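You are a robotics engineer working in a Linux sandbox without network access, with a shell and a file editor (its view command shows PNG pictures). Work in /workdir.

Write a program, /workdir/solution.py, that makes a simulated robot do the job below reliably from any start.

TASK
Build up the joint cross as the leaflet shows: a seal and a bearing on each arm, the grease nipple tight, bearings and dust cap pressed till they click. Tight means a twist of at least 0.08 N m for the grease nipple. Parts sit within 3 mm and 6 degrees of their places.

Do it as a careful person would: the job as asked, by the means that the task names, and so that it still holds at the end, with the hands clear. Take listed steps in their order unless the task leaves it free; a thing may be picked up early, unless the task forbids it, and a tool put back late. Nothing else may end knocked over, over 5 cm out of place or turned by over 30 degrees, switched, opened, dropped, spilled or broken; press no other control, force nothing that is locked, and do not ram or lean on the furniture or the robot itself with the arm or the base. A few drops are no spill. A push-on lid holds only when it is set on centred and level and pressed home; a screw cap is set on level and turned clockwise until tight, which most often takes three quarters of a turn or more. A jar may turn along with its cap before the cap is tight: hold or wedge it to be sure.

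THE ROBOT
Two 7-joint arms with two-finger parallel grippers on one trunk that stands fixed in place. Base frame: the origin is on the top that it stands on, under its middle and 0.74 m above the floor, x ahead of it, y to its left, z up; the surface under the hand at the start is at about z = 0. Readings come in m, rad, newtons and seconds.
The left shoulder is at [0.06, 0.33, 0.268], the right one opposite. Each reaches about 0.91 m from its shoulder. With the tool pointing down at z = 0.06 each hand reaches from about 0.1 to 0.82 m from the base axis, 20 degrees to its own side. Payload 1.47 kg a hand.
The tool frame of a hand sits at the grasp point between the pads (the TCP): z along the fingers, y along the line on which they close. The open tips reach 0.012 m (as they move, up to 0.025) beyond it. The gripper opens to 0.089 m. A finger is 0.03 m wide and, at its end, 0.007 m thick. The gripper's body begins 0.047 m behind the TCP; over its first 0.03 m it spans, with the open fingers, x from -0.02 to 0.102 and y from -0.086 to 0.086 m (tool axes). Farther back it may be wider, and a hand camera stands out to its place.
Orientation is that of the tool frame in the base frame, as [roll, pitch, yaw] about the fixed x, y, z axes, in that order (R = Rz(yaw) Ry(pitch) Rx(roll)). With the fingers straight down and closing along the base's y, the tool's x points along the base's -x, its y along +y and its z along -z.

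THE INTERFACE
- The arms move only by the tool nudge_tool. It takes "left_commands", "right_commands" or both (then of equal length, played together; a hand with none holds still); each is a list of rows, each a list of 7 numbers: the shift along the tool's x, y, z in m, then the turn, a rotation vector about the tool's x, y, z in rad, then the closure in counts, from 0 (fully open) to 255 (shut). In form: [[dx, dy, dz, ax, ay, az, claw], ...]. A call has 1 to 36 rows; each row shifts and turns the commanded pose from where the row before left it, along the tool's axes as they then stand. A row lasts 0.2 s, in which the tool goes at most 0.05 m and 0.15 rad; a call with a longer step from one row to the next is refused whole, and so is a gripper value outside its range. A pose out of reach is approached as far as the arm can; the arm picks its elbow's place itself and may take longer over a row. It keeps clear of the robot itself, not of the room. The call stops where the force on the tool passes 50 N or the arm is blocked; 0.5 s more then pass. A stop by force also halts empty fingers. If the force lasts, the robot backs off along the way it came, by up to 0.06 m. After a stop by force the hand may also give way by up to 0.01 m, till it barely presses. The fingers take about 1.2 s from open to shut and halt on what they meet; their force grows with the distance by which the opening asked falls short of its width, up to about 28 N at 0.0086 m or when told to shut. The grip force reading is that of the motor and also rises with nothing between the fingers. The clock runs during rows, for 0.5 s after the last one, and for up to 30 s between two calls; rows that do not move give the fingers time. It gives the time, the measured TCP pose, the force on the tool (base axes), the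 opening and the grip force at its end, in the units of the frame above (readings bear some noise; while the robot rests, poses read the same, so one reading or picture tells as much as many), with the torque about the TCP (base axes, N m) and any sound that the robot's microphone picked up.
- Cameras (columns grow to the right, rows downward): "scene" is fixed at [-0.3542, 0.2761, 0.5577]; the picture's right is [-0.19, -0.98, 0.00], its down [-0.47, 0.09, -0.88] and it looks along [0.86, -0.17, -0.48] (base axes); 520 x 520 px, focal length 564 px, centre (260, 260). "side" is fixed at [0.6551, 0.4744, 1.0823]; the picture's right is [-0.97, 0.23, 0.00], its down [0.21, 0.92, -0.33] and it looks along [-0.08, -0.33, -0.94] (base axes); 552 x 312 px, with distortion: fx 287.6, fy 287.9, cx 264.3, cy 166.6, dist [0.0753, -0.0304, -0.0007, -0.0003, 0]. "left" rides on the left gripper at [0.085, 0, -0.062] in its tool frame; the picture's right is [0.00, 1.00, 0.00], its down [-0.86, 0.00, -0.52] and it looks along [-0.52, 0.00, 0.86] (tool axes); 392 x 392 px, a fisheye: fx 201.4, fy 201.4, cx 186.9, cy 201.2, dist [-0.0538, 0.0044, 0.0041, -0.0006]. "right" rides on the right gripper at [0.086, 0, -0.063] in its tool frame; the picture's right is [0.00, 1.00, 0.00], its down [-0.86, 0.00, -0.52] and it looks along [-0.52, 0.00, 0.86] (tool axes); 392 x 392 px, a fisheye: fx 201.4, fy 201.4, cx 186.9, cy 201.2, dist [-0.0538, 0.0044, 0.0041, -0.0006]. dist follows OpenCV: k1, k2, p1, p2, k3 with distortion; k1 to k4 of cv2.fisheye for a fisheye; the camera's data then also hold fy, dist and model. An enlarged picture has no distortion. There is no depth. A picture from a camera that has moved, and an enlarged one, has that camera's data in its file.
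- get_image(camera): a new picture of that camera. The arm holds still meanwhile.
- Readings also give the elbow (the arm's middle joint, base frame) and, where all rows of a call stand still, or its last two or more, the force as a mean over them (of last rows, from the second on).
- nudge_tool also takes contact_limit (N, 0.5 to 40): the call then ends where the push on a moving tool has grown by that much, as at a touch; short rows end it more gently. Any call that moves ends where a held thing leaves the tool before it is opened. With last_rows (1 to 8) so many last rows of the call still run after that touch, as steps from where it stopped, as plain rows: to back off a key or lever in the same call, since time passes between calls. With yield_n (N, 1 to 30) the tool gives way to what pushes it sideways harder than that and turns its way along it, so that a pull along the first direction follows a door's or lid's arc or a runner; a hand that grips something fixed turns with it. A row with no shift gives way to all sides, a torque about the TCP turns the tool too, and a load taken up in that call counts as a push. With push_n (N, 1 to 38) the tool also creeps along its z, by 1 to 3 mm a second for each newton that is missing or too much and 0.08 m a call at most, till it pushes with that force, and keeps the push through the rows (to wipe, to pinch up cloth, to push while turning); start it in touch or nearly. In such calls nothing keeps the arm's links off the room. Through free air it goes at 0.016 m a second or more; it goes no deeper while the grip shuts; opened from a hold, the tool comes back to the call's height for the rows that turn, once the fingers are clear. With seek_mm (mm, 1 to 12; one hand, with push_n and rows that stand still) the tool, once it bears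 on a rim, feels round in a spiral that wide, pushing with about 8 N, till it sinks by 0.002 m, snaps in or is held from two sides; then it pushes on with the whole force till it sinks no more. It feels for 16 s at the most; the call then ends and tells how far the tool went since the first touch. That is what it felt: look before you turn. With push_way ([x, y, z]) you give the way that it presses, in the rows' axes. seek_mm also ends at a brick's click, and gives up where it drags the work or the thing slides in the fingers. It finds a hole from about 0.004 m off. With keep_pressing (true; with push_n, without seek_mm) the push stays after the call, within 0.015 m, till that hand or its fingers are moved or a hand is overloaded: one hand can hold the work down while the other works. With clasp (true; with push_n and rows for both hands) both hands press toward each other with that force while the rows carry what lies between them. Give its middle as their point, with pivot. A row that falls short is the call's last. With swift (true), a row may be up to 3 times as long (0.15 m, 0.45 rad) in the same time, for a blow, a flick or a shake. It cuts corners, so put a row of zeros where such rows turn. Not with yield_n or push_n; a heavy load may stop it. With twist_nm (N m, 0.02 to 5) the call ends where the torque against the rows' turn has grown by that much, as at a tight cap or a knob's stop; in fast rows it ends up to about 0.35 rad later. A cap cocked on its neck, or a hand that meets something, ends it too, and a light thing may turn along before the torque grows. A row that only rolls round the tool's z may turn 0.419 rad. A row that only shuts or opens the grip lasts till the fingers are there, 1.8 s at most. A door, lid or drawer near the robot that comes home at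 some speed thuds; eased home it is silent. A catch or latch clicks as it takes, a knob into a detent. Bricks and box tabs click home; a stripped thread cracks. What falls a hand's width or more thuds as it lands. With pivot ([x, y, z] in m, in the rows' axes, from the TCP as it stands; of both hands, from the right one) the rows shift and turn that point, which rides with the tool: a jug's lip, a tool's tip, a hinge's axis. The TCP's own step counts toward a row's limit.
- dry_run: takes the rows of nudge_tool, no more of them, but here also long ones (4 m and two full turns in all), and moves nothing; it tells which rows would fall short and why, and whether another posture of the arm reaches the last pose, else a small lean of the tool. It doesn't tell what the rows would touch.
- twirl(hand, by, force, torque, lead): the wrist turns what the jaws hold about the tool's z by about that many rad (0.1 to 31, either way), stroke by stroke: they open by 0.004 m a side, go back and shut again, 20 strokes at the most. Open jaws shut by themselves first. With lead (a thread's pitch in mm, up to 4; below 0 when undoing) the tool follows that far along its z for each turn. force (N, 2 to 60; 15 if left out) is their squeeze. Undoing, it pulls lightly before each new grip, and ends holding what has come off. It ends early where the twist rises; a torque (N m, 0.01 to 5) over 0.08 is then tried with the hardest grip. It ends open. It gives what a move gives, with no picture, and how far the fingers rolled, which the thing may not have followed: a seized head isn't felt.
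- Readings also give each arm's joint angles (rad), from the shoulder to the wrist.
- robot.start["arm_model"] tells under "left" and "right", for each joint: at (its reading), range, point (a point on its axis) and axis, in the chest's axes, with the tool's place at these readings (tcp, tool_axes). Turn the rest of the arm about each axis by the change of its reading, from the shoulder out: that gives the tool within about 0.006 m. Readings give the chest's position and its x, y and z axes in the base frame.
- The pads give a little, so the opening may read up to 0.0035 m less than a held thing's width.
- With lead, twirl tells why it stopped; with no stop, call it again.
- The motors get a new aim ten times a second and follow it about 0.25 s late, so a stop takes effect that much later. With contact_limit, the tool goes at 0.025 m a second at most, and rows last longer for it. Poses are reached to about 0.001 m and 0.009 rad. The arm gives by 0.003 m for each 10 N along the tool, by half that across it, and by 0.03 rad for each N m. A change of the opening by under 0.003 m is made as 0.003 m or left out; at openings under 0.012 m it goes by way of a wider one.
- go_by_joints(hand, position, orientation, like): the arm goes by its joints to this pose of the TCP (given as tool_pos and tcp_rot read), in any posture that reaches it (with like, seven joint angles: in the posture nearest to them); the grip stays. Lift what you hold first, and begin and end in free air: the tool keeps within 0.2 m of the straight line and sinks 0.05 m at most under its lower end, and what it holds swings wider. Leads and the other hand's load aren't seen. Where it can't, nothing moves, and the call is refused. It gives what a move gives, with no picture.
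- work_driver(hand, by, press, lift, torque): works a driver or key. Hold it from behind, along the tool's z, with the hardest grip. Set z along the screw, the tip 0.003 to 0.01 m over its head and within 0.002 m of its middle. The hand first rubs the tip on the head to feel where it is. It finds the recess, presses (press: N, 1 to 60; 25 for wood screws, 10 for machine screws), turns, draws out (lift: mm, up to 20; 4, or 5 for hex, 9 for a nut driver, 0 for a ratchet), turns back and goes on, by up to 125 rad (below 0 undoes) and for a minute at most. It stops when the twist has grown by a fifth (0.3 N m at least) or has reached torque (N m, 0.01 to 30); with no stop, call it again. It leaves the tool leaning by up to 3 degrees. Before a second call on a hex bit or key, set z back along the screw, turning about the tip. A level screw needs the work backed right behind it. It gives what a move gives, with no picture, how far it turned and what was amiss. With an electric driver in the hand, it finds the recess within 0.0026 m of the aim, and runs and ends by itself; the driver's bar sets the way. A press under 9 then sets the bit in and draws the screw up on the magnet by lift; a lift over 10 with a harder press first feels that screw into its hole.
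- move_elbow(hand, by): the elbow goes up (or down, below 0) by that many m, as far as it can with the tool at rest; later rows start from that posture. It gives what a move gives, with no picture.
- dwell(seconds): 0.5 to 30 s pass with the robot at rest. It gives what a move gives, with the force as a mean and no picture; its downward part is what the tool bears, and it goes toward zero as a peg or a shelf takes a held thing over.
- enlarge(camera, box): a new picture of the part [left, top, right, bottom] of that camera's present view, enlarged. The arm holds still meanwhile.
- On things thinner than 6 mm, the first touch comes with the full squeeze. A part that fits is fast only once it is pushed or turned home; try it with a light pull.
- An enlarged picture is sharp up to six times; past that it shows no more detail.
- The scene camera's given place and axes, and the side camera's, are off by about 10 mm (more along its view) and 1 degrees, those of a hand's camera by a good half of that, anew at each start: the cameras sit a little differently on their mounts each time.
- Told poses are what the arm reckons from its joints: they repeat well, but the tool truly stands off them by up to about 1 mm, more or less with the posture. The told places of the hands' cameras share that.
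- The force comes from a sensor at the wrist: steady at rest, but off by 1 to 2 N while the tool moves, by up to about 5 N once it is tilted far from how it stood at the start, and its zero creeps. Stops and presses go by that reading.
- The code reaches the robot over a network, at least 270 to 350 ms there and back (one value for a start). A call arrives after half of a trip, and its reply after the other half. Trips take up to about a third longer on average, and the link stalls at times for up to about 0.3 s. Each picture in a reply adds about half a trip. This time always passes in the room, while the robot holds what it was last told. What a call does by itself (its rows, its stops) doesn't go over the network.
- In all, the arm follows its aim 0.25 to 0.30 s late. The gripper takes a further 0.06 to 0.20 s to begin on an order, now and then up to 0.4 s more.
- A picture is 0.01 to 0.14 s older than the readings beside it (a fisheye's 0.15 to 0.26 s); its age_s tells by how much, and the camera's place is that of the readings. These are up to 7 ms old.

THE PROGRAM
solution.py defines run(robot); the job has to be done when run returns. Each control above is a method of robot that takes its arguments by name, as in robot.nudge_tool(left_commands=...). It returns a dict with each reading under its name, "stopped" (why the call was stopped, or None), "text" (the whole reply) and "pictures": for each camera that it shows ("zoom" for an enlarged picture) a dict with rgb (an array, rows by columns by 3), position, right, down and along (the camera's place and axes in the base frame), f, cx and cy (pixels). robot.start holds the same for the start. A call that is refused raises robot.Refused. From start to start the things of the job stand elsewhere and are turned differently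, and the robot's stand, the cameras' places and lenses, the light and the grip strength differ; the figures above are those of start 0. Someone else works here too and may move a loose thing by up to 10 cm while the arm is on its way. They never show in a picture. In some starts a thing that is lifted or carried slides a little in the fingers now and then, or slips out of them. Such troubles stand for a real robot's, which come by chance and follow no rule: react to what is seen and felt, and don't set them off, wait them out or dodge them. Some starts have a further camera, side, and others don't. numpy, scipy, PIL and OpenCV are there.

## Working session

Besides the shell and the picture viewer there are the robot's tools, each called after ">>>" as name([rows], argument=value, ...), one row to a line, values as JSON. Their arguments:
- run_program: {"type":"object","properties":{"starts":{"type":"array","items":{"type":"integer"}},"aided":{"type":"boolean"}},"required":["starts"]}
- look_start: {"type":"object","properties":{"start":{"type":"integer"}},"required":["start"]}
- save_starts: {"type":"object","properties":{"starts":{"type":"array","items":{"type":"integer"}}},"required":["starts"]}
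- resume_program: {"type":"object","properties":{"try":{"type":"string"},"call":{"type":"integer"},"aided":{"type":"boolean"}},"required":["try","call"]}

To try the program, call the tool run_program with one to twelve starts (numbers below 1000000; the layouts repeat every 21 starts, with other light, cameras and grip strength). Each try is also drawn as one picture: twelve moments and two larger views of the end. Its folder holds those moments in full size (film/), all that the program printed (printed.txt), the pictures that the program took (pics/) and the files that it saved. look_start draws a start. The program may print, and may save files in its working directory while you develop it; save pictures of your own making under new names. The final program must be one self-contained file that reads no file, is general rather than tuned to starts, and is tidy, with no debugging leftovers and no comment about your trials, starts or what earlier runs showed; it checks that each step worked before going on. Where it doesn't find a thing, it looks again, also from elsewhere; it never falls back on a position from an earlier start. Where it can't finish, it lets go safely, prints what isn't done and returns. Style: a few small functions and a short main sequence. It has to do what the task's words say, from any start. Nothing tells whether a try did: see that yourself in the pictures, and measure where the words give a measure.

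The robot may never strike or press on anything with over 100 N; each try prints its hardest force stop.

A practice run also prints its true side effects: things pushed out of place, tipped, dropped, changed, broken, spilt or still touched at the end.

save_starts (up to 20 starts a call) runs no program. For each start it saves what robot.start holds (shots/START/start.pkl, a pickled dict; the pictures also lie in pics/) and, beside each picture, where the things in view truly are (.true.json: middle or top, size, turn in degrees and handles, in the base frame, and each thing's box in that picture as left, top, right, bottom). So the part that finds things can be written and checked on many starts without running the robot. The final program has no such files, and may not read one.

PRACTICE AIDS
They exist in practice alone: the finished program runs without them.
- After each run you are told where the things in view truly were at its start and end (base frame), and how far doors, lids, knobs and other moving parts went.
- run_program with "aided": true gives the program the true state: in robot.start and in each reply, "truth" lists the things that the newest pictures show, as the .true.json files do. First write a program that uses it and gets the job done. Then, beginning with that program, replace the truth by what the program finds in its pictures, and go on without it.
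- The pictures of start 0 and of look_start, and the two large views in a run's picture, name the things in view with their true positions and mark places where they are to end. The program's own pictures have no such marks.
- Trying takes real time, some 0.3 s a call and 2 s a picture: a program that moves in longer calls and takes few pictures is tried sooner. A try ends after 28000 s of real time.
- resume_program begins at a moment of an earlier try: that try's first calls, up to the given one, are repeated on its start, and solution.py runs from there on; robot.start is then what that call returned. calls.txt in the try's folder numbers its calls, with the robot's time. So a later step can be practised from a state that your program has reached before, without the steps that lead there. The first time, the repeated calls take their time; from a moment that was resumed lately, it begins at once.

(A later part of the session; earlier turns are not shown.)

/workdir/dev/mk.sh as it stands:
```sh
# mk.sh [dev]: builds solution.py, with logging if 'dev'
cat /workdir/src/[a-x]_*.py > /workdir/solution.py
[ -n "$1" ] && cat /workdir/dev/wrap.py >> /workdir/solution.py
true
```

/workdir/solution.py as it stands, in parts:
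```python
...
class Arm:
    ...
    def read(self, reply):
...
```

>>> run_program(starts=[211,232,253,150,137])

```text
start 211: the program ran to its end; ended at 1546 s after 884 calls; force stops 0; side effects: none; picture: runs/054_start211/film.png
truly, at the start (base frame, m): red seal middle [0.555, 0.19, 0.037], turned 174.0 degrees; red seal middle [0.456, 0.201, 0.037], turned 174.0 degrees; red seal middle [0.806, -0.019, 0.037], turned 175.0 degrees; red seal middle [0.706, -0.01, 0.037], turned 175.0 degrees; needle bearing middle [0.547, 0.116, 0.038], turned 174.0 degrees; needle bearing middle [0.448, 0.127, 0.038], turned 174.0 degrees; needle bearing middle [0.799, -0.094, 0.038], turned 175.0 degrees; needle bearing middle [0.7, -0.085, 0.038], turned 175.0 degrees; grease nipple middle [0.18, 0.023, 0.009], turned 39.0 degrees; yellow dust cap middle [0.047, 0.11, 0.034], turned -67.0 degrees; leaflet middle [0.531, -0.037, 0.08], turned -86.0 degrees; bearing cradle middle [0.501, 0.156, 0.008], turned 174.0 degrees
truly, at the end (base frame, m): red seal middle [0.234, 0.081, 0.077], turned 45.0 degrees; red seal middle [0.234, 0.009, 0.077], turned 135.0 degrees; red seal middle [0.306, 0.081, 0.077], turned -45.0 degrees; red seal middle [0.306, 0.009, 0.077], turned -135.0 degrees; needle bearing middle [0.22, 0.095, 0.078], turned 45.0 degrees; needle bearing middle [0.22, -0.005, 0.078], turned 135.0 degrees; needle bearing middle [0.32, 0.095, 0.078], turned -45.0 degrees; needle bearing middle [0.32, -0.005, 0.078], turned -135.0 degrees; grease nipple middle [0.27, 0.045, 0.119], turned 38.0 degrees; yellow dust cap middle [0.27, 0.045, 0.131], turned -17.0 degrees

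start 232: the program ran to its end; ended at 1384 s after 758 calls; force stops 0; side effects: none; picture: runs/054_start232/film.png
truly, at the start (base frame, m): red seal middle [0.555, 0.19, 0.037], turned 174.0 degrees; red seal middle [0.456, 0.201, 0.037], turned 174.0 degrees; red seal middle [0.806, -0.019, 0.037], turned 175.0 degrees; red seal middle [0.706, -0.01, 0.037], turned 175.0 degrees; needle bearing middle [0.547, 0.116, 0.038], turned 174.0 degrees; needle bearing middle [0.448, 0.127, 0.038], turned 174.0 degrees; needle bearing middle [0.799, -0.094, 0.038], turned 175.0 degrees; needle bearing middle [0.7, -0.085, 0.038], turned 175.0 degrees; grease nipple middle [0.18, 0.023, 0.009], turned 39.0 degrees; yellow dust cap middle [0.047, 0.11, 0.034], turned -67.0 degrees; leaflet middle [0.531, -0.037, 0.08], turned -86.0 degrees; bearing cradle middle [0.501, 0.156, 0.008], turned 174.0 degrees
truly, at the end (base frame, m): red seal middle [0.306, 0.009, 0.077], turned -135.0 degrees; red seal middle [0.234, 0.009, 0.078], turned 135.0 degrees; red seal middle [0.306, 0.081, 0.077], turned -45.0 degrees; red seal middle [0.234, 0.081, 0.077], turned 45.0 degrees; needle bearing middle [0.22, 0.095, 0.078], turned 45.0 degrees; needle bearing middle [0.22, -0.005, 0.078], turned 135.0 degrees; needle bearing middle [0.32, -0.005, 0.078], turned -135.0 degrees; needle bearing middle [0.32, 0.095, 0.078], turned -45.0 degrees; grease nipple middle [0.27, 0.045, 0.119], turned -108.0 degrees; yellow dust cap middle [0.27, 0.045, 0.131], turned -91.0 degrees

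start 253: the program ran to its end; ended at 1467 s after 801 calls; force stops 0; side effects: none; picture: runs/054_start253/film.png
truly, at the start (base frame, m): red seal middle [0.555, 0.19, 0.037], turned 174.0 degrees; red seal middle [0.456, 0.201, 0.037], turned 174.0 degrees; red seal middle [0.806, -0.019, 0.037], turned 175.0 degrees; red seal middle [0.706, -0.01, 0.037], turned 175.0 degrees; needle bearing middle [0.547, 0.116, 0.038], turned 174.0 degrees; needle bearing middle [0.448, 0.127, 0.038], turned 174.0 degrees; needle bearing middle [0.799, -0.094, 0.038], turned 175.0 degrees; needle bearing middle [0.7, -0.085, 0.038], turned 175.0 degrees; grease nipple middle [0.18, 0.023, 0.009], turned 39.0 degrees; yellow dust cap middle [0.047, 0.11, 0.034], turned -67.0 degrees; leaflet middle [0.531, -0.037, 0.08], turned -86.0 degrees; bearing cradle middle [0.501, 0.156, 0.008], turned 174.0 degrees; nipple holder middle [0.069, 0.119, 0.017], turned -157.0 degrees
truly, at the end (base frame, m): red seal middle [0.306, 0.009, 0.077], turned -135.0 degrees; red seal middle [0.234, 0.009, 0.077], turned 135.0 degrees; red seal middle [0.306, 0.081, 0.078], turned -45.0 degrees; red seal middle [0.234, 0.081, 0.078], turned 45.0 degrees; needle bearing middle [0.22, 0.095, 0.078], turned 45.0 degrees; needle bearing middle [0.22, -0.005, 0.078], turned 135.0 degrees; needle bearing middle [0.32, -0.005, 0.078], turned -135.0 degrees; needle bearing middle [0.32, 0.095, 0.078], turned -45.0 degrees; grease nipple middle [0.27, 0.045, 0.119], turned -67.0 degrees; yellow dust cap middle [0.27, 0.045, 0.131], turned -43.0 degrees; leaflet middle [0.531, -0.037, 0.08], turned -86.0 degrees

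start 150: the program ran to its end; ended at 1077 s after 597 calls; force stops 0; side effects: none; picture: runs/054_start150/film.png
truly, at the start (base frame, m): red seal middle [0.318, 0.331, 0.037], turned -129.0 degrees; red seal middle [0.255, 0.253, 0.037], turned -129.0 degrees; red seal middle [0.493, 0.485, 0.037], turned -136.0 degrees; red seal middle [0.421, 0.415, 0.037], turned -136.0 degrees; needle bearing middle [0.376, 0.283, 0.038], turned -129.0 degrees; needle bearing middle [0.313, 0.206, 0.038], turned -129.0 degrees; needle bearing middle [0.545, 0.432, 0.038], turned -136.0 degrees; needle bearing middle [0.474, 0.362, 0.038], turned -136.0 degrees; grease nipple middle [0.055, 0.104, 0.009], turned 133.0 degrees; yellow dust cap middle [0.02, -0.128, 0.034], turned -57.0 degrees; leaflet middle [0.554, 0.057, 0.133], turned -127.0 degrees; bearing cradle middle [0.317, 0.267, 0.008], turned -129.0 degrees; bearing cradle middle [0.485, 0.422, 0.008], turned -136.0 degrees
truly, at the end (base frame, m): red seal middle [0.159, 0.132, 0.078], turned 0.0 degrees; red seal middle [0.21, 0.081, 0.078], turned -90.0 degrees; red seal middle [0.108, 0.081, 0.077], turned 90.0 degrees; red seal middle [0.159, 0.03, 0.077], turned -180.0 degrees; needle bearing middle [0.159, 0.011, 0.078], turned -180.0 degrees; needle bearing middle [0.229, 0.081, 0.078], turned -90.0 degrees; needle bearing middle [0.089, 0.081, 0.078], turned 90.0 degrees; needle bearing middle [0.159, 0.151, 0.078], turned 0.0 degrees; grease nipple middle [0.159, 0.081, 0.119], turned 161.0 degrees; yellow dust cap middle [0.159, 0.081, 0.131], turned -28.0 degrees

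start 137: the program ran to its end; ended at 1026 s after 565 calls; force stops 0; side effects: none; picture: runs/054_start137/film.png
truly, at the start (base frame, m): red seal middle [0.424, -0.035, 0.037], turned -28.0 degrees; red seal middle [0.513, -0.081, 0.037], turned -28.0 degrees; red seal middle [0.171, -0.158, 0.037], turned 11.0 degrees; red seal middle [0.269, -0.139, 0.037], turned 11.0 degrees; needle bearing middle [0.459, 0.031, 0.038], turned -28.0 degrees; needle bearing middle [0.547, -0.015, 0.038], turned -28.0 degrees; needle bearing middle [0.157, -0.084, 0.038], turned 11.0 degrees; needle bearing middle [0.255, -0.065, 0.038], turned 11.0 degrees; grease nipple middle [0.559, -0.162, 0.009], turned 84.0 degrees; yellow dust cap middle [0.891, -0.239, 0.034], turned 104.0 degrees; bearing cradle middle [0.487, -0.023, 0.008], turned -28.0 degrees; leaflet middle [0.573, 0.311, 0.133], turned 4.0 degrees; bearing cradle middle [0.212, -0.109, 0.008], turned 11.0 degrees
truly, at the end (base frame, m): red seal middle [0.716, -0.131, 0.078], turned -135.0 degrees; red seal middle [0.644, -0.131, 0.077], turned 135.0 degrees; red seal middle [0.716, -0.059, 0.077], turned -45.0 degrees; red seal middle [0.644, -0.059, 0.077], turned 45.0 degrees; needle bearing middle [0.63, -0.145, 0.078], turned 135.0 degrees; needle bearing middle [0.63, -0.045, 0.078], turned 45.0 degrees; needle bearing middle [0.73, -0.045, 0.078], turned -45.0 degrees; needle bearing middle [0.73, -0.145, 0.078], turned -135.0 degrees; grease nipple middle [0.68, -0.095, 0.119], turned -170.0 degrees; yellow dust cap middle [0.68, -0.095, 0.131], turned -154.0 degrees; bearing cradle middle [0.212, -0.109, 0.008], turned 11.0 degrees
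```

```bash
cd /workdir && for s in 211 232 253 150 137; do echo "$s: $(grep -E '^[a-zA-Z]' runs/054_start$s/log.txt | grep -v END | sort | uniq -c | tr -s ' ' | tr '\n' ';')"; done; cp -r src src_bak11; sh dev/mk.sh; cp solution.py final_055.py; awk 'length>120' solution.py | wc -l; grep -c -i -E "pickle|truth|open\(" solution.py; head -12 solution.py; python -c "import ast;ast.parse(open('solution.py').read())"
```

```text
211:  1 the left arm was stopped on its way; 1 the seal cannot be carried on;
232: 
253: 
150: 
137: 
0
0
"""Builds up a joint cross: four seals, four bearings, the grease nipple and its dust cap.

Poses are 4 x 4 matrices in the base frame. A round part's own z is its axis, pointing the way
that it goes on. Things are found coarsely by their colours and then measured by their edges.
"""
from collections import namedtuple
from copy import copy
from functools import cache
from itertools import product

import cv2
import numpy as np
```

>>> run_program(starts=[117,118,119,120,121,122,123,124,126,128,130,131])

```text
start 117: the program ran to its end; ended at 1127 s after 558 calls; force stops 0; side effects: none; picture: runs/055_start117/film.png
truly, at the start (base frame, m): red seal middle [0.114, -0.067, 0.037], turned -76.0 degrees; red seal middle [0.139, -0.163, 0.037], turned -76.0 degrees; red seal middle [0.117, 0.216, 0.037], turned -100.0 degrees; red seal middle [0.1, 0.118, 0.037], turned -100.0 degrees; needle bearing middle [0.187, -0.048, 0.038], turned -76.0 degrees; needle bearing middle [0.212, -0.145, 0.038], turned -76.0 degrees; needle bearing middle [0.191, 0.204, 0.038], turned -100.0 degrees; needle bearing middle [0.174, 0.105, 0.038], turned -100.0 degrees; grease nipple middle [0.262, -0.527, 0.009], turned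 70.0 degrees; yellow dust cap middle [0.329, -0.582, 0.034], turned -1.0 degrees; leaflet middle [0.606, -0.184, 0.133], turned -90.0 degrees; nipple holder middle [0.329, -0.558, 0.017], turned -91.0 degrees
truly, at the end (base frame, m): red seal middle [0.291, -0.294, 0.077], turned -45.0 degrees; red seal middle [0.291, -0.366, 0.078], turned -135.0 degrees; red seal middle [0.219, -0.294, 0.077], turned 45.0 degrees; red seal middle [0.219, -0.366, 0.077], turned 135.0 degrees; needle bearing middle [0.205, -0.28, 0.078], turned 45.0 degrees; needle bearing middle [0.305, -0.28, 0.078], turned -45.0 degrees; needle bearing middle [0.205, -0.38, 0.078], turned 135.0 degrees; needle bearing middle [0.305, -0.38, 0.078], turned -135.0 degrees; grease nipple middle [0.255, -0.33, 0.119], turned 147.0 degrees; yellow dust cap middle [0.255, -0.33, 0.131], turned -115.0 degrees

start 118: the program ran to its end; ended at 1065 s after 571 calls; force stops 0; side effects: none; picture: runs/055_start118/film.png
truly, at the start (base frame, m): red seal middle [0.388, -0.101, 0.037], turned 5.0 degrees; red seal middle [0.487, -0.092, 0.037], turned 5.0 degrees; red seal middle [0.178, -0.112, 0.037], turned 38.0 degrees; red seal middle [0.256, -0.05, 0.037], turned 38.0 degrees; needle bearing middle [0.381, -0.026, 0.038], turned 5.0 degrees; needle bearing middle [0.481, -0.017, 0.038], turned 5.0 degrees; needle bearing middle [0.132, -0.053, 0.038], turned 38.0 degrees; needle bearing middle [0.21, 0.009, 0.038], turned 38.0 degrees; grease nipple middle [0.566, -0.081, 0.009], turned -58.0 degrees; yellow dust cap middle [0.769, -0.243, 0.034], turned 88.0 degrees; bearing cradle middle [0.434, -0.056, 0.008], turned 5.0 degrees; leaflet middle [0.624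, 0.213, 0.133], turned -5.0 degrees; bearing cradle middle [0.192, -0.05, 0.008], turned 38.0 degrees
truly, at the end (base frame, m): red seal middle [0.644, -0.059, 0.077], turned 45.0 degrees; red seal middle [0.716, -0.131, 0.077], turned -135.0 degrees; red seal middle [0.716, -0.059, 0.077], turned -45.0 degrees; red seal middle [0.644, -0.131, 0.078], turned 135.0 degrees; needle bearing middle [0.63, -0.144, 0.078], turned 135.0 degrees; needle bearing middle [0.73, -0.045, 0.078], turned -45.0 degrees; needle bearing middle [0.63, -0.045, 0.078], turned 45.0 degrees; needle bearing middle [0.73, -0.144, 0.078], turned -135.0 degrees; grease nipple middle [0.68, -0.095, 0.119], turned -179.0 degrees; yellow dust cap middle [0.68, -0.095, 0.131], turned 109.0 degrees

start 119: the program ran to its end; ended at 1022 s after 535 calls; force stops 0; side effects: none; picture: runs/055_start119/film.png
truly, at the start (base frame, m): red seal middle [0.17, -0.06, 0.037], turned -105.0 degrees; red seal middle [0.145, -0.157, 0.037], turned -105.0 degrees; red seal middle [0.156, 0.18, 0.037], turned -111.0 degrees; red seal middle [0.12, 0.087, 0.037], turned -111.0 degrees; needle bearing middle [0.243, -0.079, 0.038], turned -105.0 degrees; needle bearing middle [0.218, -0.176, 0.038], turned -105.0 degrees; needle bearing middle [0.226, 0.153, 0.038], turned -111.0 degrees; needle bearing middle [0.19, 0.06, 0.038], turned -111.0 degrees; grease nipple middle [0.261, -0.604, 0.009], turned 121.0 degrees; yellow dust cap middle [0.283, -0.496, 0.034], turned -23.0 degrees; leaflet middle [0.55, -0.067, 0.133], turned -100.0 degrees; nipple holder middle [0.292, -0.474, 0.017], turned -113.0 degrees; bearing cradle middle [0.196, -0.118, 0.008], turned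 -105.0 degrees
truly, at the end (base frame, m): red seal middle [0.291, -0.294, 0.077], turned -45.0 degrees; red seal middle [0.291, -0.366, 0.077], turned -135.0 degrees; red seal middle [0.219, -0.294, 0.077], turned 45.0 degrees; red seal middle [0.219, -0.366, 0.077], turned 135.0 degrees; needle bearing middle [0.305, -0.28, 0.078], turned -45.0 degrees; needle bearing middle [0.305, -0.38, 0.078], turned -135.0 degrees; needle bearing middle [0.205, -0.38, 0.078], turned 135.0 degrees; needle bearing middle [0.205, -0.28, 0.078], turned 45.0 degrees; grease nipple middle [0.255, -0.33, 0.119], turned -99.0 degrees; yellow dust cap middle [0.255, -0.33, 0.131], turned 0.0 degrees

start 120: the program ran to its end; ended at 1023 s after 549 calls; force stops 0; side effects: none; picture: runs/055_start120/film.png
truly, at the start (base frame, m): red seal middle [0.628, 0.025, 0.037], turned -150.0 degrees; red seal middle [0.541, -0.025, 0.037], turned -150.0 degrees; red seal middle [0.913, 0.114, 0.037], turned 159.0 degrees; red seal middle [0.82, 0.15, 0.037], turned 159.0 degrees; needle bearing middle [0.665, -0.04, 0.038], turned -150.0 degrees; needle bearing middle [0.578, -0.09, 0.038], turned -150.0 degrees; needle bearing middle [0.887, 0.044, 0.038], turned 159.0 degrees; needle bearing middle [0.793, 0.08, 0.038], turned 159.0 degrees; grease nipple middle [0.129, 0.001, 0.009], turned -96.0 degrees; yellow dust cap middle [0.221, 0.173, 0.034], turned -77.0 degrees; leaflet middle [0.549, -0.316, 0.133], turned -177.0 degrees; nipple holder middle [0.245, 0.178, 0.017], turned -167.0 degrees; bearing cradle middle [0.604, -0.035, 0.008], turned -150.0 degrees
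truly, at the end (base frame, m): red seal middle [0.406, 0.081, 0.077], turned -45.0 degrees; red seal middle [0.406, 0.009, 0.077], turned -135.0 degrees; red seal middle [0.334, 0.081, 0.077], turned 45.0 degrees; red seal middle [0.334, 0.009, 0.077], turned 135.0 degrees; needle bearing middle [0.32, -0.005, 0.078], turned 135.0 degrees; needle bearing middle [0.42, -0.005, 0.078], turned -135.0 degrees; needle bearing middle [0.32, 0.095, 0.078], turned 45.0 degrees; needle bearing middle [0.42, 0.095, 0.078], turned -45.0 degrees; grease nipple middle [0.37, 0.045, 0.119], turned -70.0 degrees; yellow dust cap middle [0.37, 0.045, 0.131], turned -30.0 degrees; nipple holder middle [0.245, 0.178, 0.017], turned -167.0 degrees; bearing cradle middle [0.604, -0.035, 0.008], turned -150.0 degrees; leaflet middle [0.549, -0.316, 0.133], turned -177.0 degrees

start 121: the program ran to its end; ended at 961 s after 532 calls; force stops 0; side effects: none; picture: runs/055_start121/film.png
truly, at the start (base frame, m): red seal middle [0.257, -0.171, 0.037], turned -91.0 degrees; red seal middle [0.255, -0.271, 0.037], turned -91.0 degrees; red seal middle [0.124, 0.109, 0.037], turned -83.0 degrees; red seal middle [0.137, 0.01, 0.037], turned -83.0 degrees; needle bearing middle [0.332, -0.172, 0.038], turned -91.0 degrees; needle bearing middle [0.33, -0.272, 0.038], turned -91.0 degrees; needle bearing middle [0.198, 0.119, 0.038], turned -83.0 degrees; needle bearing middle [0.211, 0.02, 0.038], turned -83.0 degrees; grease nipple middle [0.16, -0.538, 0.009], turned -99.0 degrees; yellow dust cap middle [0.211, -0.691, 0.034], turned -9.0 degrees; leaflet middle [0.527, -0.153, 0.133], turned -82.0 degrees; nipple holder middle [0.215, -0.667, 0.017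], turned -99.0 degrees; bearing cradle middle [0.296, -0.222, 0.008], turned -91.0 degrees; bearing cradle middle [0.17, 0.065, 0.008], turned -83.0 degrees
truly, at the end (base frame, m): red seal middle [0.291, -0.394, 0.077], turned -45.0 degrees; red seal middle [0.291, -0.466, 0.077], turned -135.0 degrees; red seal middle [0.219, -0.394, 0.077], turned 45.0 degrees; red seal middle [0.219, -0.466, 0.077], turned 135.0 degrees; needle bearing middle [0.305, -0.38, 0.078], turned -45.0 degrees; needle bearing middle [0.305, -0.48, 0.078], turned -135.0 degrees; needle bearing middle [0.205, -0.38, 0.078], turned 45.0 degrees; needle bearing middle [0.205, -0.48, 0.078], turned 135.0 degrees; grease nipple middle [0.255, -0.43, 0.119], turned -118.0 degrees; yellow dust cap middle [0.255, -0.43, 0.131], turned 3.0 degrees

start 122: the program ran to its end; ended at 981 s after 532 calls; force stops 0; side effects: none; picture: runs/055_start122/film.png
truly, at the start (base frame, m): red seal middle [0.622, 0.187, 0.037], turned -153.0 degrees; red seal middle [0.532, 0.142, 0.037], turned -153.0 degrees; red seal middle [0.889, 0.132, 0.037], turned 169.0 degrees; red seal middle [0.791, 0.151, 0.037], turned 169.0 degrees; needle bearing middle [0.655, 0.12, 0.038], turned -153.0 degrees; needle bearing middle [0.566, 0.075, 0.038], turned -153.0 degrees; needle bearing middle [0.875, 0.058, 0.038], turned 169.0 degrees; needle bearing middle [0.776, 0.078, 0.038], turned 169.0 degrees; grease nipple middle [0.166, -0.003, 0.009], turned -175.0 degrees; yellow dust cap middle [0.184, 0.157, 0.034], turned -91.0 degrees; nipple holder middle [0.208, 0.156, 0.017], turned 179.0 degrees; leaflet middle [0.546, -0.282, 0.133], turned -168.0 degrees; bearing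 cradle middle [0.595, 0.129, 0.008], turned -153.0 degrees
truly, at the end (base frame, m): red seal middle [0.334, 0.009, 0.078], turned 135.0 degrees; red seal middle [0.406, 0.009, 0.078], turned -135.0 degrees; red seal middle [0.406, 0.081, 0.077], turned -45.0 degrees; red seal middle [0.334, 0.081, 0.077], turned 45.0 degrees; needle bearing middle [0.32, 0.095, 0.078], turned 45.0 degrees; needle bearing middle [0.32, -0.005, 0.078], turned 135.0 degrees; needle bearing middle [0.42, -0.005, 0.078], turned -135.0 degrees; needle bearing middle [0.42, 0.094, 0.078], turned -45.0 degrees; grease nipple middle [0.37, 0.045, 0.119], turned -14.0 degrees; yellow dust cap middle [0.37, 0.045, 0.131], turned -134.0 degrees; nipple holder middle [0.208, 0.156, 0.017], turned 179.0 degrees; bearing cradle middle [0.595, 0.129, 0.008], turned -153.0 degrees; leaflet middle [0.546, -0.282, 0.133], turned -168.0 degrees

start 123: the program ran to its end; ended at 970 s after 518 calls; force stops 0; side effects: none; picture: runs/055_start123/film.png
truly, at the start (base frame, m): red seal middle [0.666, -0.005, 0.037], turned 176.0 degrees; red seal middle [0.566, 0.003, 0.037], turned 176.0 degrees; red seal middle [0.847, 0.16, 0.037], turned -178.0 degrees; red seal middle [0.748, 0.157, 0.037], turned -178.0 degrees; needle bearing middle [0.66, -0.08, 0.038], turned 176.0 degrees; needle bearing middle [0.561, -0.072, 0.038], turned 176.0 degrees; needle bearing middle [0.85, 0.085, 0.038], turned -178.0 degrees; needle bearing middle [0.75, 0.082, 0.038], turned -178.0 degrees; grease nipple middle [0.097, 0.127, 0.009], turned 105.0 degrees; yellow dust cap middle [0.204, -0.016, 0.034], turned -121.0 degrees; nipple holder middle [0.225, -0.028, 0.017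], turned 149.0 degrees; leaflet middle [0.614, -0.273, 0.133], turned -169.0 degrees; bearing cradle middle [0.613, -0.041, 0.008], turned 176.0 degrees
truly, at the end (base frame, m): red seal middle [0.334, 0.009, 0.078], turned 135.0 degrees; red seal middle [0.406, 0.009, 0.077], turned -135.0 degrees; red seal middle [0.406, 0.081, 0.077], turned -45.0 degrees; red seal middle [0.334, 0.081, 0.078], turned 45.0 degrees; needle bearing middle [0.32, 0.095, 0.078], turned 45.0 degrees; needle bearing middle [0.32, -0.005, 0.078], turned 135.0 degrees; needle bearing middle [0.42, -0.005, 0.078], turned -135.0 degrees; needle bearing middle [0.42, 0.095, 0.078], turned -45.0 degrees; grease nipple middle [0.37, 0.045, 0.119], turned -128.0 degrees; yellow dust cap middle [0.37, 0.045, 0.131], turned -102.0 degrees; nipple holder middle [0.225, -0.028, 0.017], turned 149.0 degrees; bearing cradle middle [0.613, -0.041, 0.008], turned 176.0 degrees; leaflet middle [0.614, -0.273, 0.133], turned -169.0 degrees

start 124: the program ran to its end; ended at 1102 s after 540 calls; force stops 0; side effects: none; picture: runs/055_start124/film.png
truly, at the start (base frame, m): red seal middle [0.106, -0.075, 0.037], turned -84.0 degrees; red seal middle [0.117, -0.174, 0.037], turned -84.0 degrees; red seal middle [0.102, 0.172, 0.037], turned -77.0 degrees; red seal middle [0.124, 0.074, 0.037], turned -77.0 degrees; needle bearing middle [0.181, -0.067, 0.038], turned -84.0 degrees; needle bearing middle [0.192, -0.166, 0.038], turned -84.0 degrees; needle bearing middle [0.175, 0.189, 0.038], turned -77.0 degrees; needle bearing middle [0.197, 0.091, 0.038], turned -77.0 degrees; grease nipple middle [0.211, -0.631, 0.009], turned -31.0 degrees; yellow dust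 cap middle [0.112, -0.491, 0.034], turned 32.0 degrees; leaflet middle [0.548, -0.101, 0.133], turned -95.0 degrees; bearing cradle middle [0.151, -0.12, 0.008], turned -84.0 degrees; bearing cradle middle [0.152, 0.132, 0.008], turned -77.0 degrees
truly, at the end (base frame, m): red seal middle [0.291, -0.294, 0.077], turned -45.0 degrees; red seal middle [0.291, -0.366, 0.077], turned -135.0 degrees; red seal middle [0.219, -0.366, 0.077], turned 135.0 degrees; red seal middle [0.219, -0.294, 0.077], turned 45.0 degrees; needle bearing middle [0.305, -0.38, 0.078], turned -135.0 degrees; needle bearing middle [0.305, -0.28, 0.078], turned -45.0 degrees; needle bearing middle [0.205, -0.38, 0.078], turned 135.0 degrees; needle bearing middle [0.205, -0.28, 0.078], turned 45.0 degrees; grease nipple middle [0.255, -0.33, 0.119], turned 0.0 degrees; yellow dust cap middle [0.255, -0.33, 0.131], turned 44.0 degrees

start 126: the program ran to its end; ended at 1055 s after 550 calls; force stops 0; side effects: none; picture: runs/055_start126/film.png
truly, at the start (base frame, m): red seal middle [0.627, -0.02, 0.037], turned -162.0 degrees; red seal middle [0.532, -0.051, 0.037], turned -162.0 degrees; red seal middle [0.879, 0.231, 0.037], turned -171.0 degrees; red seal middle [0.78, 0.215, 0.037], turned -171.0 degrees; needle bearing middle [0.65, -0.091, 0.038], turned -162.0 degrees; needle bearing middle [0.555, -0.122, 0.038], turned -162.0 degrees; needle bearing middle [0.891, 0.157, 0.038], turned -171.0 degrees; needle bearing middle [0.792, 0.141, 0.038], turned -171.0 degrees; grease nipple middle [0.139, 0.018, 0.009], turned 79.0 degrees; yellow dust cap middle [0.116, 0.051, 0.034], turned -95.0 degrees; nipple holder middle [0.14, 0.049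, 0.017], turned 175.0 degrees; leaflet middle [0.553, -0.318, 0.133], turned 179.0 degrees; bearing cradle middle [0.592, -0.073, 0.008], turned -162.0 degrees
truly, at the end (base frame, m): red seal middle [0.406, 0.081, 0.077], turned -45.0 degrees; red seal middle [0.406, 0.009, 0.078], turned -135.0 degrees; red seal middle [0.334, 0.081, 0.077], turned 45.0 degrees; red seal middle [0.334, 0.009, 0.078], turned 135.0 degrees; needle bearing middle [0.32, 0.095, 0.078], turned 45.0 degrees; needle bearing middle [0.32, -0.005, 0.078], turned 135.0 degrees; needle bearing middle [0.42, -0.005, 0.078], turned -135.0 degrees; needle bearing middle [0.42, 0.094, 0.078], turned -45.0 degrees; grease nipple middle [0.37, 0.045, 0.119], turned -87.0 degrees; yellow dust cap middle [0.37, 0.045, 0.131], turned -60.0 degrees; nipple holder middle [0.14, 0.049, 0.017], turned 175.0 degrees; bearing cradle middle [0.592, -0.073, 0.008], turned -162.0 degrees; leaflet middle [0.553, -0.318, 0.133], turned 179.0 degrees

start 128: the program ran to its end; ended at 968 s after 517 calls; force stops 0; side effects: none; picture: runs/055_start128/film.png
truly, at the start (base frame, m): red seal middle [0.524, 0.118, 0.037], turned -159.0 degrees; red seal middle [0.431, 0.082, 0.037], turned -159.0 degrees; red seal middle [0.831, 0.034, 0.037], turned 162.0 degrees; red seal middle [0.736, 0.065, 0.037], turned 162.0 degrees; needle bearing middle [0.551, 0.048, 0.038], turned -159.0 degrees; needle bearing middle [0.458, 0.012, 0.038], turned -159.0 degrees; needle bearing middle [0.807, -0.038, 0.038], turned 162.0 degrees; needle bearing middle [0.713, -0.006, 0.038], turned 162.0 degrees; grease nipple middle [0.159, 0.067, 0.009], turned -41.0 degrees; yellow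 dust cap middle [0.058, 0.129, 0.034], turned -91.0 degrees; bearing cradle middle [0.492, 0.063, 0.008], turned -159.0 degrees; leaflet middle [0.65, -0.318, 0.133], turned -161.0 degrees
truly, at the end (base frame, m): red seal middle [0.306, 0.081, 0.078], turned -45.0 degrees; red seal middle [0.234, 0.081, 0.078], turned 45.0 degrees; red seal middle [0.306, 0.009, 0.078], turned -135.0 degrees; red seal middle [0.234, 0.009, 0.077], turned 135.0 degrees; needle bearing middle [0.22, 0.095, 0.078], turned 45.0 degrees; needle bearing middle [0.32, -0.005, 0.078], turned -135.0 degrees; needle bearing middle [0.22, -0.005, 0.078], turned 135.0 degrees; needle bearing middle [0.32, 0.095, 0.078], turned -45.0 degrees; grease nipple middle [0.27, 0.045, 0.119], turned -145.0 degrees; yellow dust cap middle [0.27, 0.045, 0.131], turned -120.0 degrees; leaflet middle [0.65, -0.318, 0.133], turned -161.0 degrees

start 130: the program ran to its end; ended at 999 s after 540 calls; force stops 0; side effects: none; picture: runs/055_start130/film.png
truly, at the start (base frame, m): red seal middle [0.367, -0.156, 0.037], turned 3.0 degrees; red seal middle [0.467, -0.15, 0.037], turned 3.0 degrees; red seal middle [0.105, -0.168, 0.037], turned 5.0 degrees; red seal middle [0.205, -0.16, 0.037], turned 5.0 degrees; needle bearing middle [0.363, -0.081, 0.038], turned 3.0 degrees; needle bearing middle [0.463, -0.075, 0.038], turned 3.0 degrees; needle bearing middle [0.099, -0.093, 0.038], turned 5.0 degrees; needle bearing middle [0.199, -0.085, 0.038], turned 5.0 degrees; grease nipple middle [0.781, -0.026, 0.009], turned -119.0 degrees; yellow dust cap middle [0.799, -0.192, 0.034], turned 127.0 degrees; leaflet middle [0.585, 0.205, 0.133], turned 12.0 degrees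; bearing cradle middle [0.415, -0.113, 0.008], turned 3.0 degrees
truly, at the end (base frame, m): red seal middle [0.666, -0.081, 0.077], turned -135.0 degrees; red seal middle [0.594, -0.009, 0.078], turned 45.0 degrees; red seal middle [0.666, -0.009, 0.077], turned -45.0 degrees; red seal middle [0.594, -0.081, 0.077], turned 135.0 degrees; needle bearing middle [0.58, -0.095, 0.078], turned 135.0 degrees; needle bearing middle [0.58, 0.005, 0.078], turned 45.0 degrees; needle bearing middle [0.68, 0.005, 0.078], turned -45.0 degrees; needle bearing middle [0.68, -0.095, 0.078], turned -135.0 degrees; grease nipple middle [0.63, -0.045, 0.119], turned 80.0 degrees; yellow dust cap middle [0.63, -0.045, 0.131], turned 150.0 degrees

start 131: the program ran to its end; ended at 1028 s after 545 calls; force stops 0; side effects: none; picture: runs/055_start131/film.png
truly, at the start (base frame, m): red seal middle [0.599, 0.169, 0.037], turned 142.0 degrees; red seal middle [0.521, 0.23, 0.037], turned 142.0 degrees; red seal middle [0.916, 0.191, 0.037], turned 151.0 degrees; red seal middle [0.828, 0.239, 0.037], turned 151.0 degrees; needle bearing middle [0.553, 0.11, 0.038], turned 142.0 degrees; needle bearing middle [0.474, 0.171, 0.038], turned 142.0 degrees; needle bearing middle [0.88, 0.125, 0.038], turned 151.0 degrees; needle bearing middle [0.792, 0.174, 0.038], turned 151.0 degrees; grease nipple middle [0.089, 0.039, 0.009], turned -64.0 degrees; yellow dust cap middle [0.19, 0.089, 0.034], turned -104.0 degrees; leaflet middle [0.501, -0.303, 0.133], turned -172.0 degrees; bearing cradle middle [0.535, 0.168, 0.008], turned 142.0 degrees; nipple holder middle [0.213, 0.083, 0.017], turned 166.0 degrees
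truly, at the end (base frame, m): red seal middle [0.334, 0.009, 0.078], turned 135.0 degrees; red seal middle [0.334, 0.081, 0.077], turned 45.0 degrees; red seal middle [0.406, 0.009, 0.077], turned -135.0 degrees; red seal middle [0.406, 0.081, 0.077], turned -45.0 degrees; needle bearing middle [0.32, 0.095, 0.078], turned 45.0 degrees; needle bearing middle [0.32, -0.005, 0.078], turned 135.0 degrees; needle bearing middle [0.42, -0.005, 0.078], turned -135.0 degrees; needle bearing middle [0.42, 0.094, 0.078], turned -45.0 degrees; grease nipple middle [0.37, 0.045, 0.119], turned -101.0 degrees; yellow dust cap middle [0.37, 0.045, 0.131], turned -90.0 degrees; nipple holder middle [0.213, 0.083, 0.017], turned 166.0 degrees; bearing cradle middle [0.535, 0.168, 0.008], turned 142.0 degrees; leaflet middle [0.501, -0.303, 0.133], turned -172.0 degrees
```

```bash
cd /workdir; cmp solution.py runs/055_start131/solution.py && echo same; cat runs/055_start*/printed.txt | wc -c; python - <<'E'
from PIL import Image
import glob
fs=sorted(glob.glob('runs/055_start*/film.png'))
o=Image.new('RGB',(1200,900))
for k,f in enumerate(fs): o.paste(Image.open(f).crop((120,600,520,1000)).resize((300,300),Image.LANCZOS),(k%4*300,k//4*300))
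o.save('dev/t.png')
E
```

```text
same
0
```

View /workdir/dev/t.png

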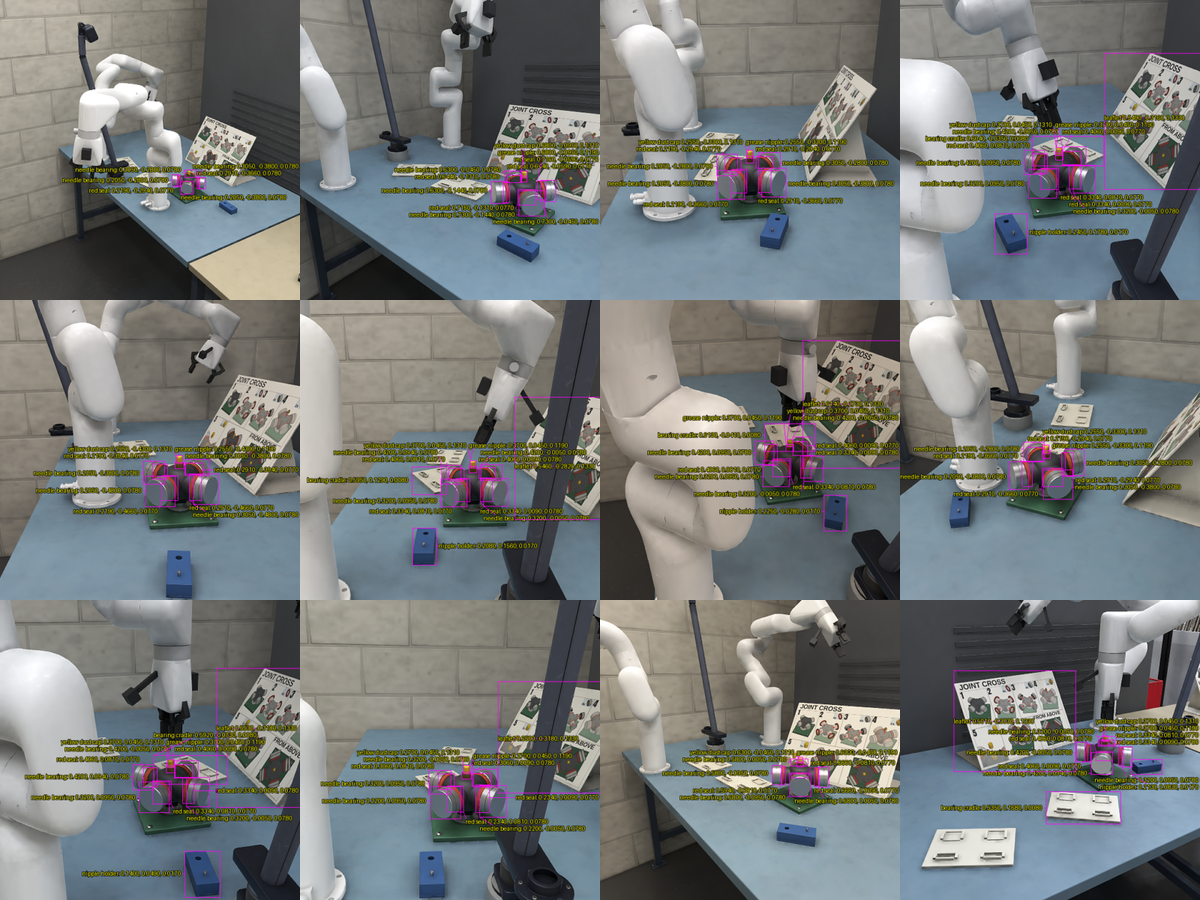

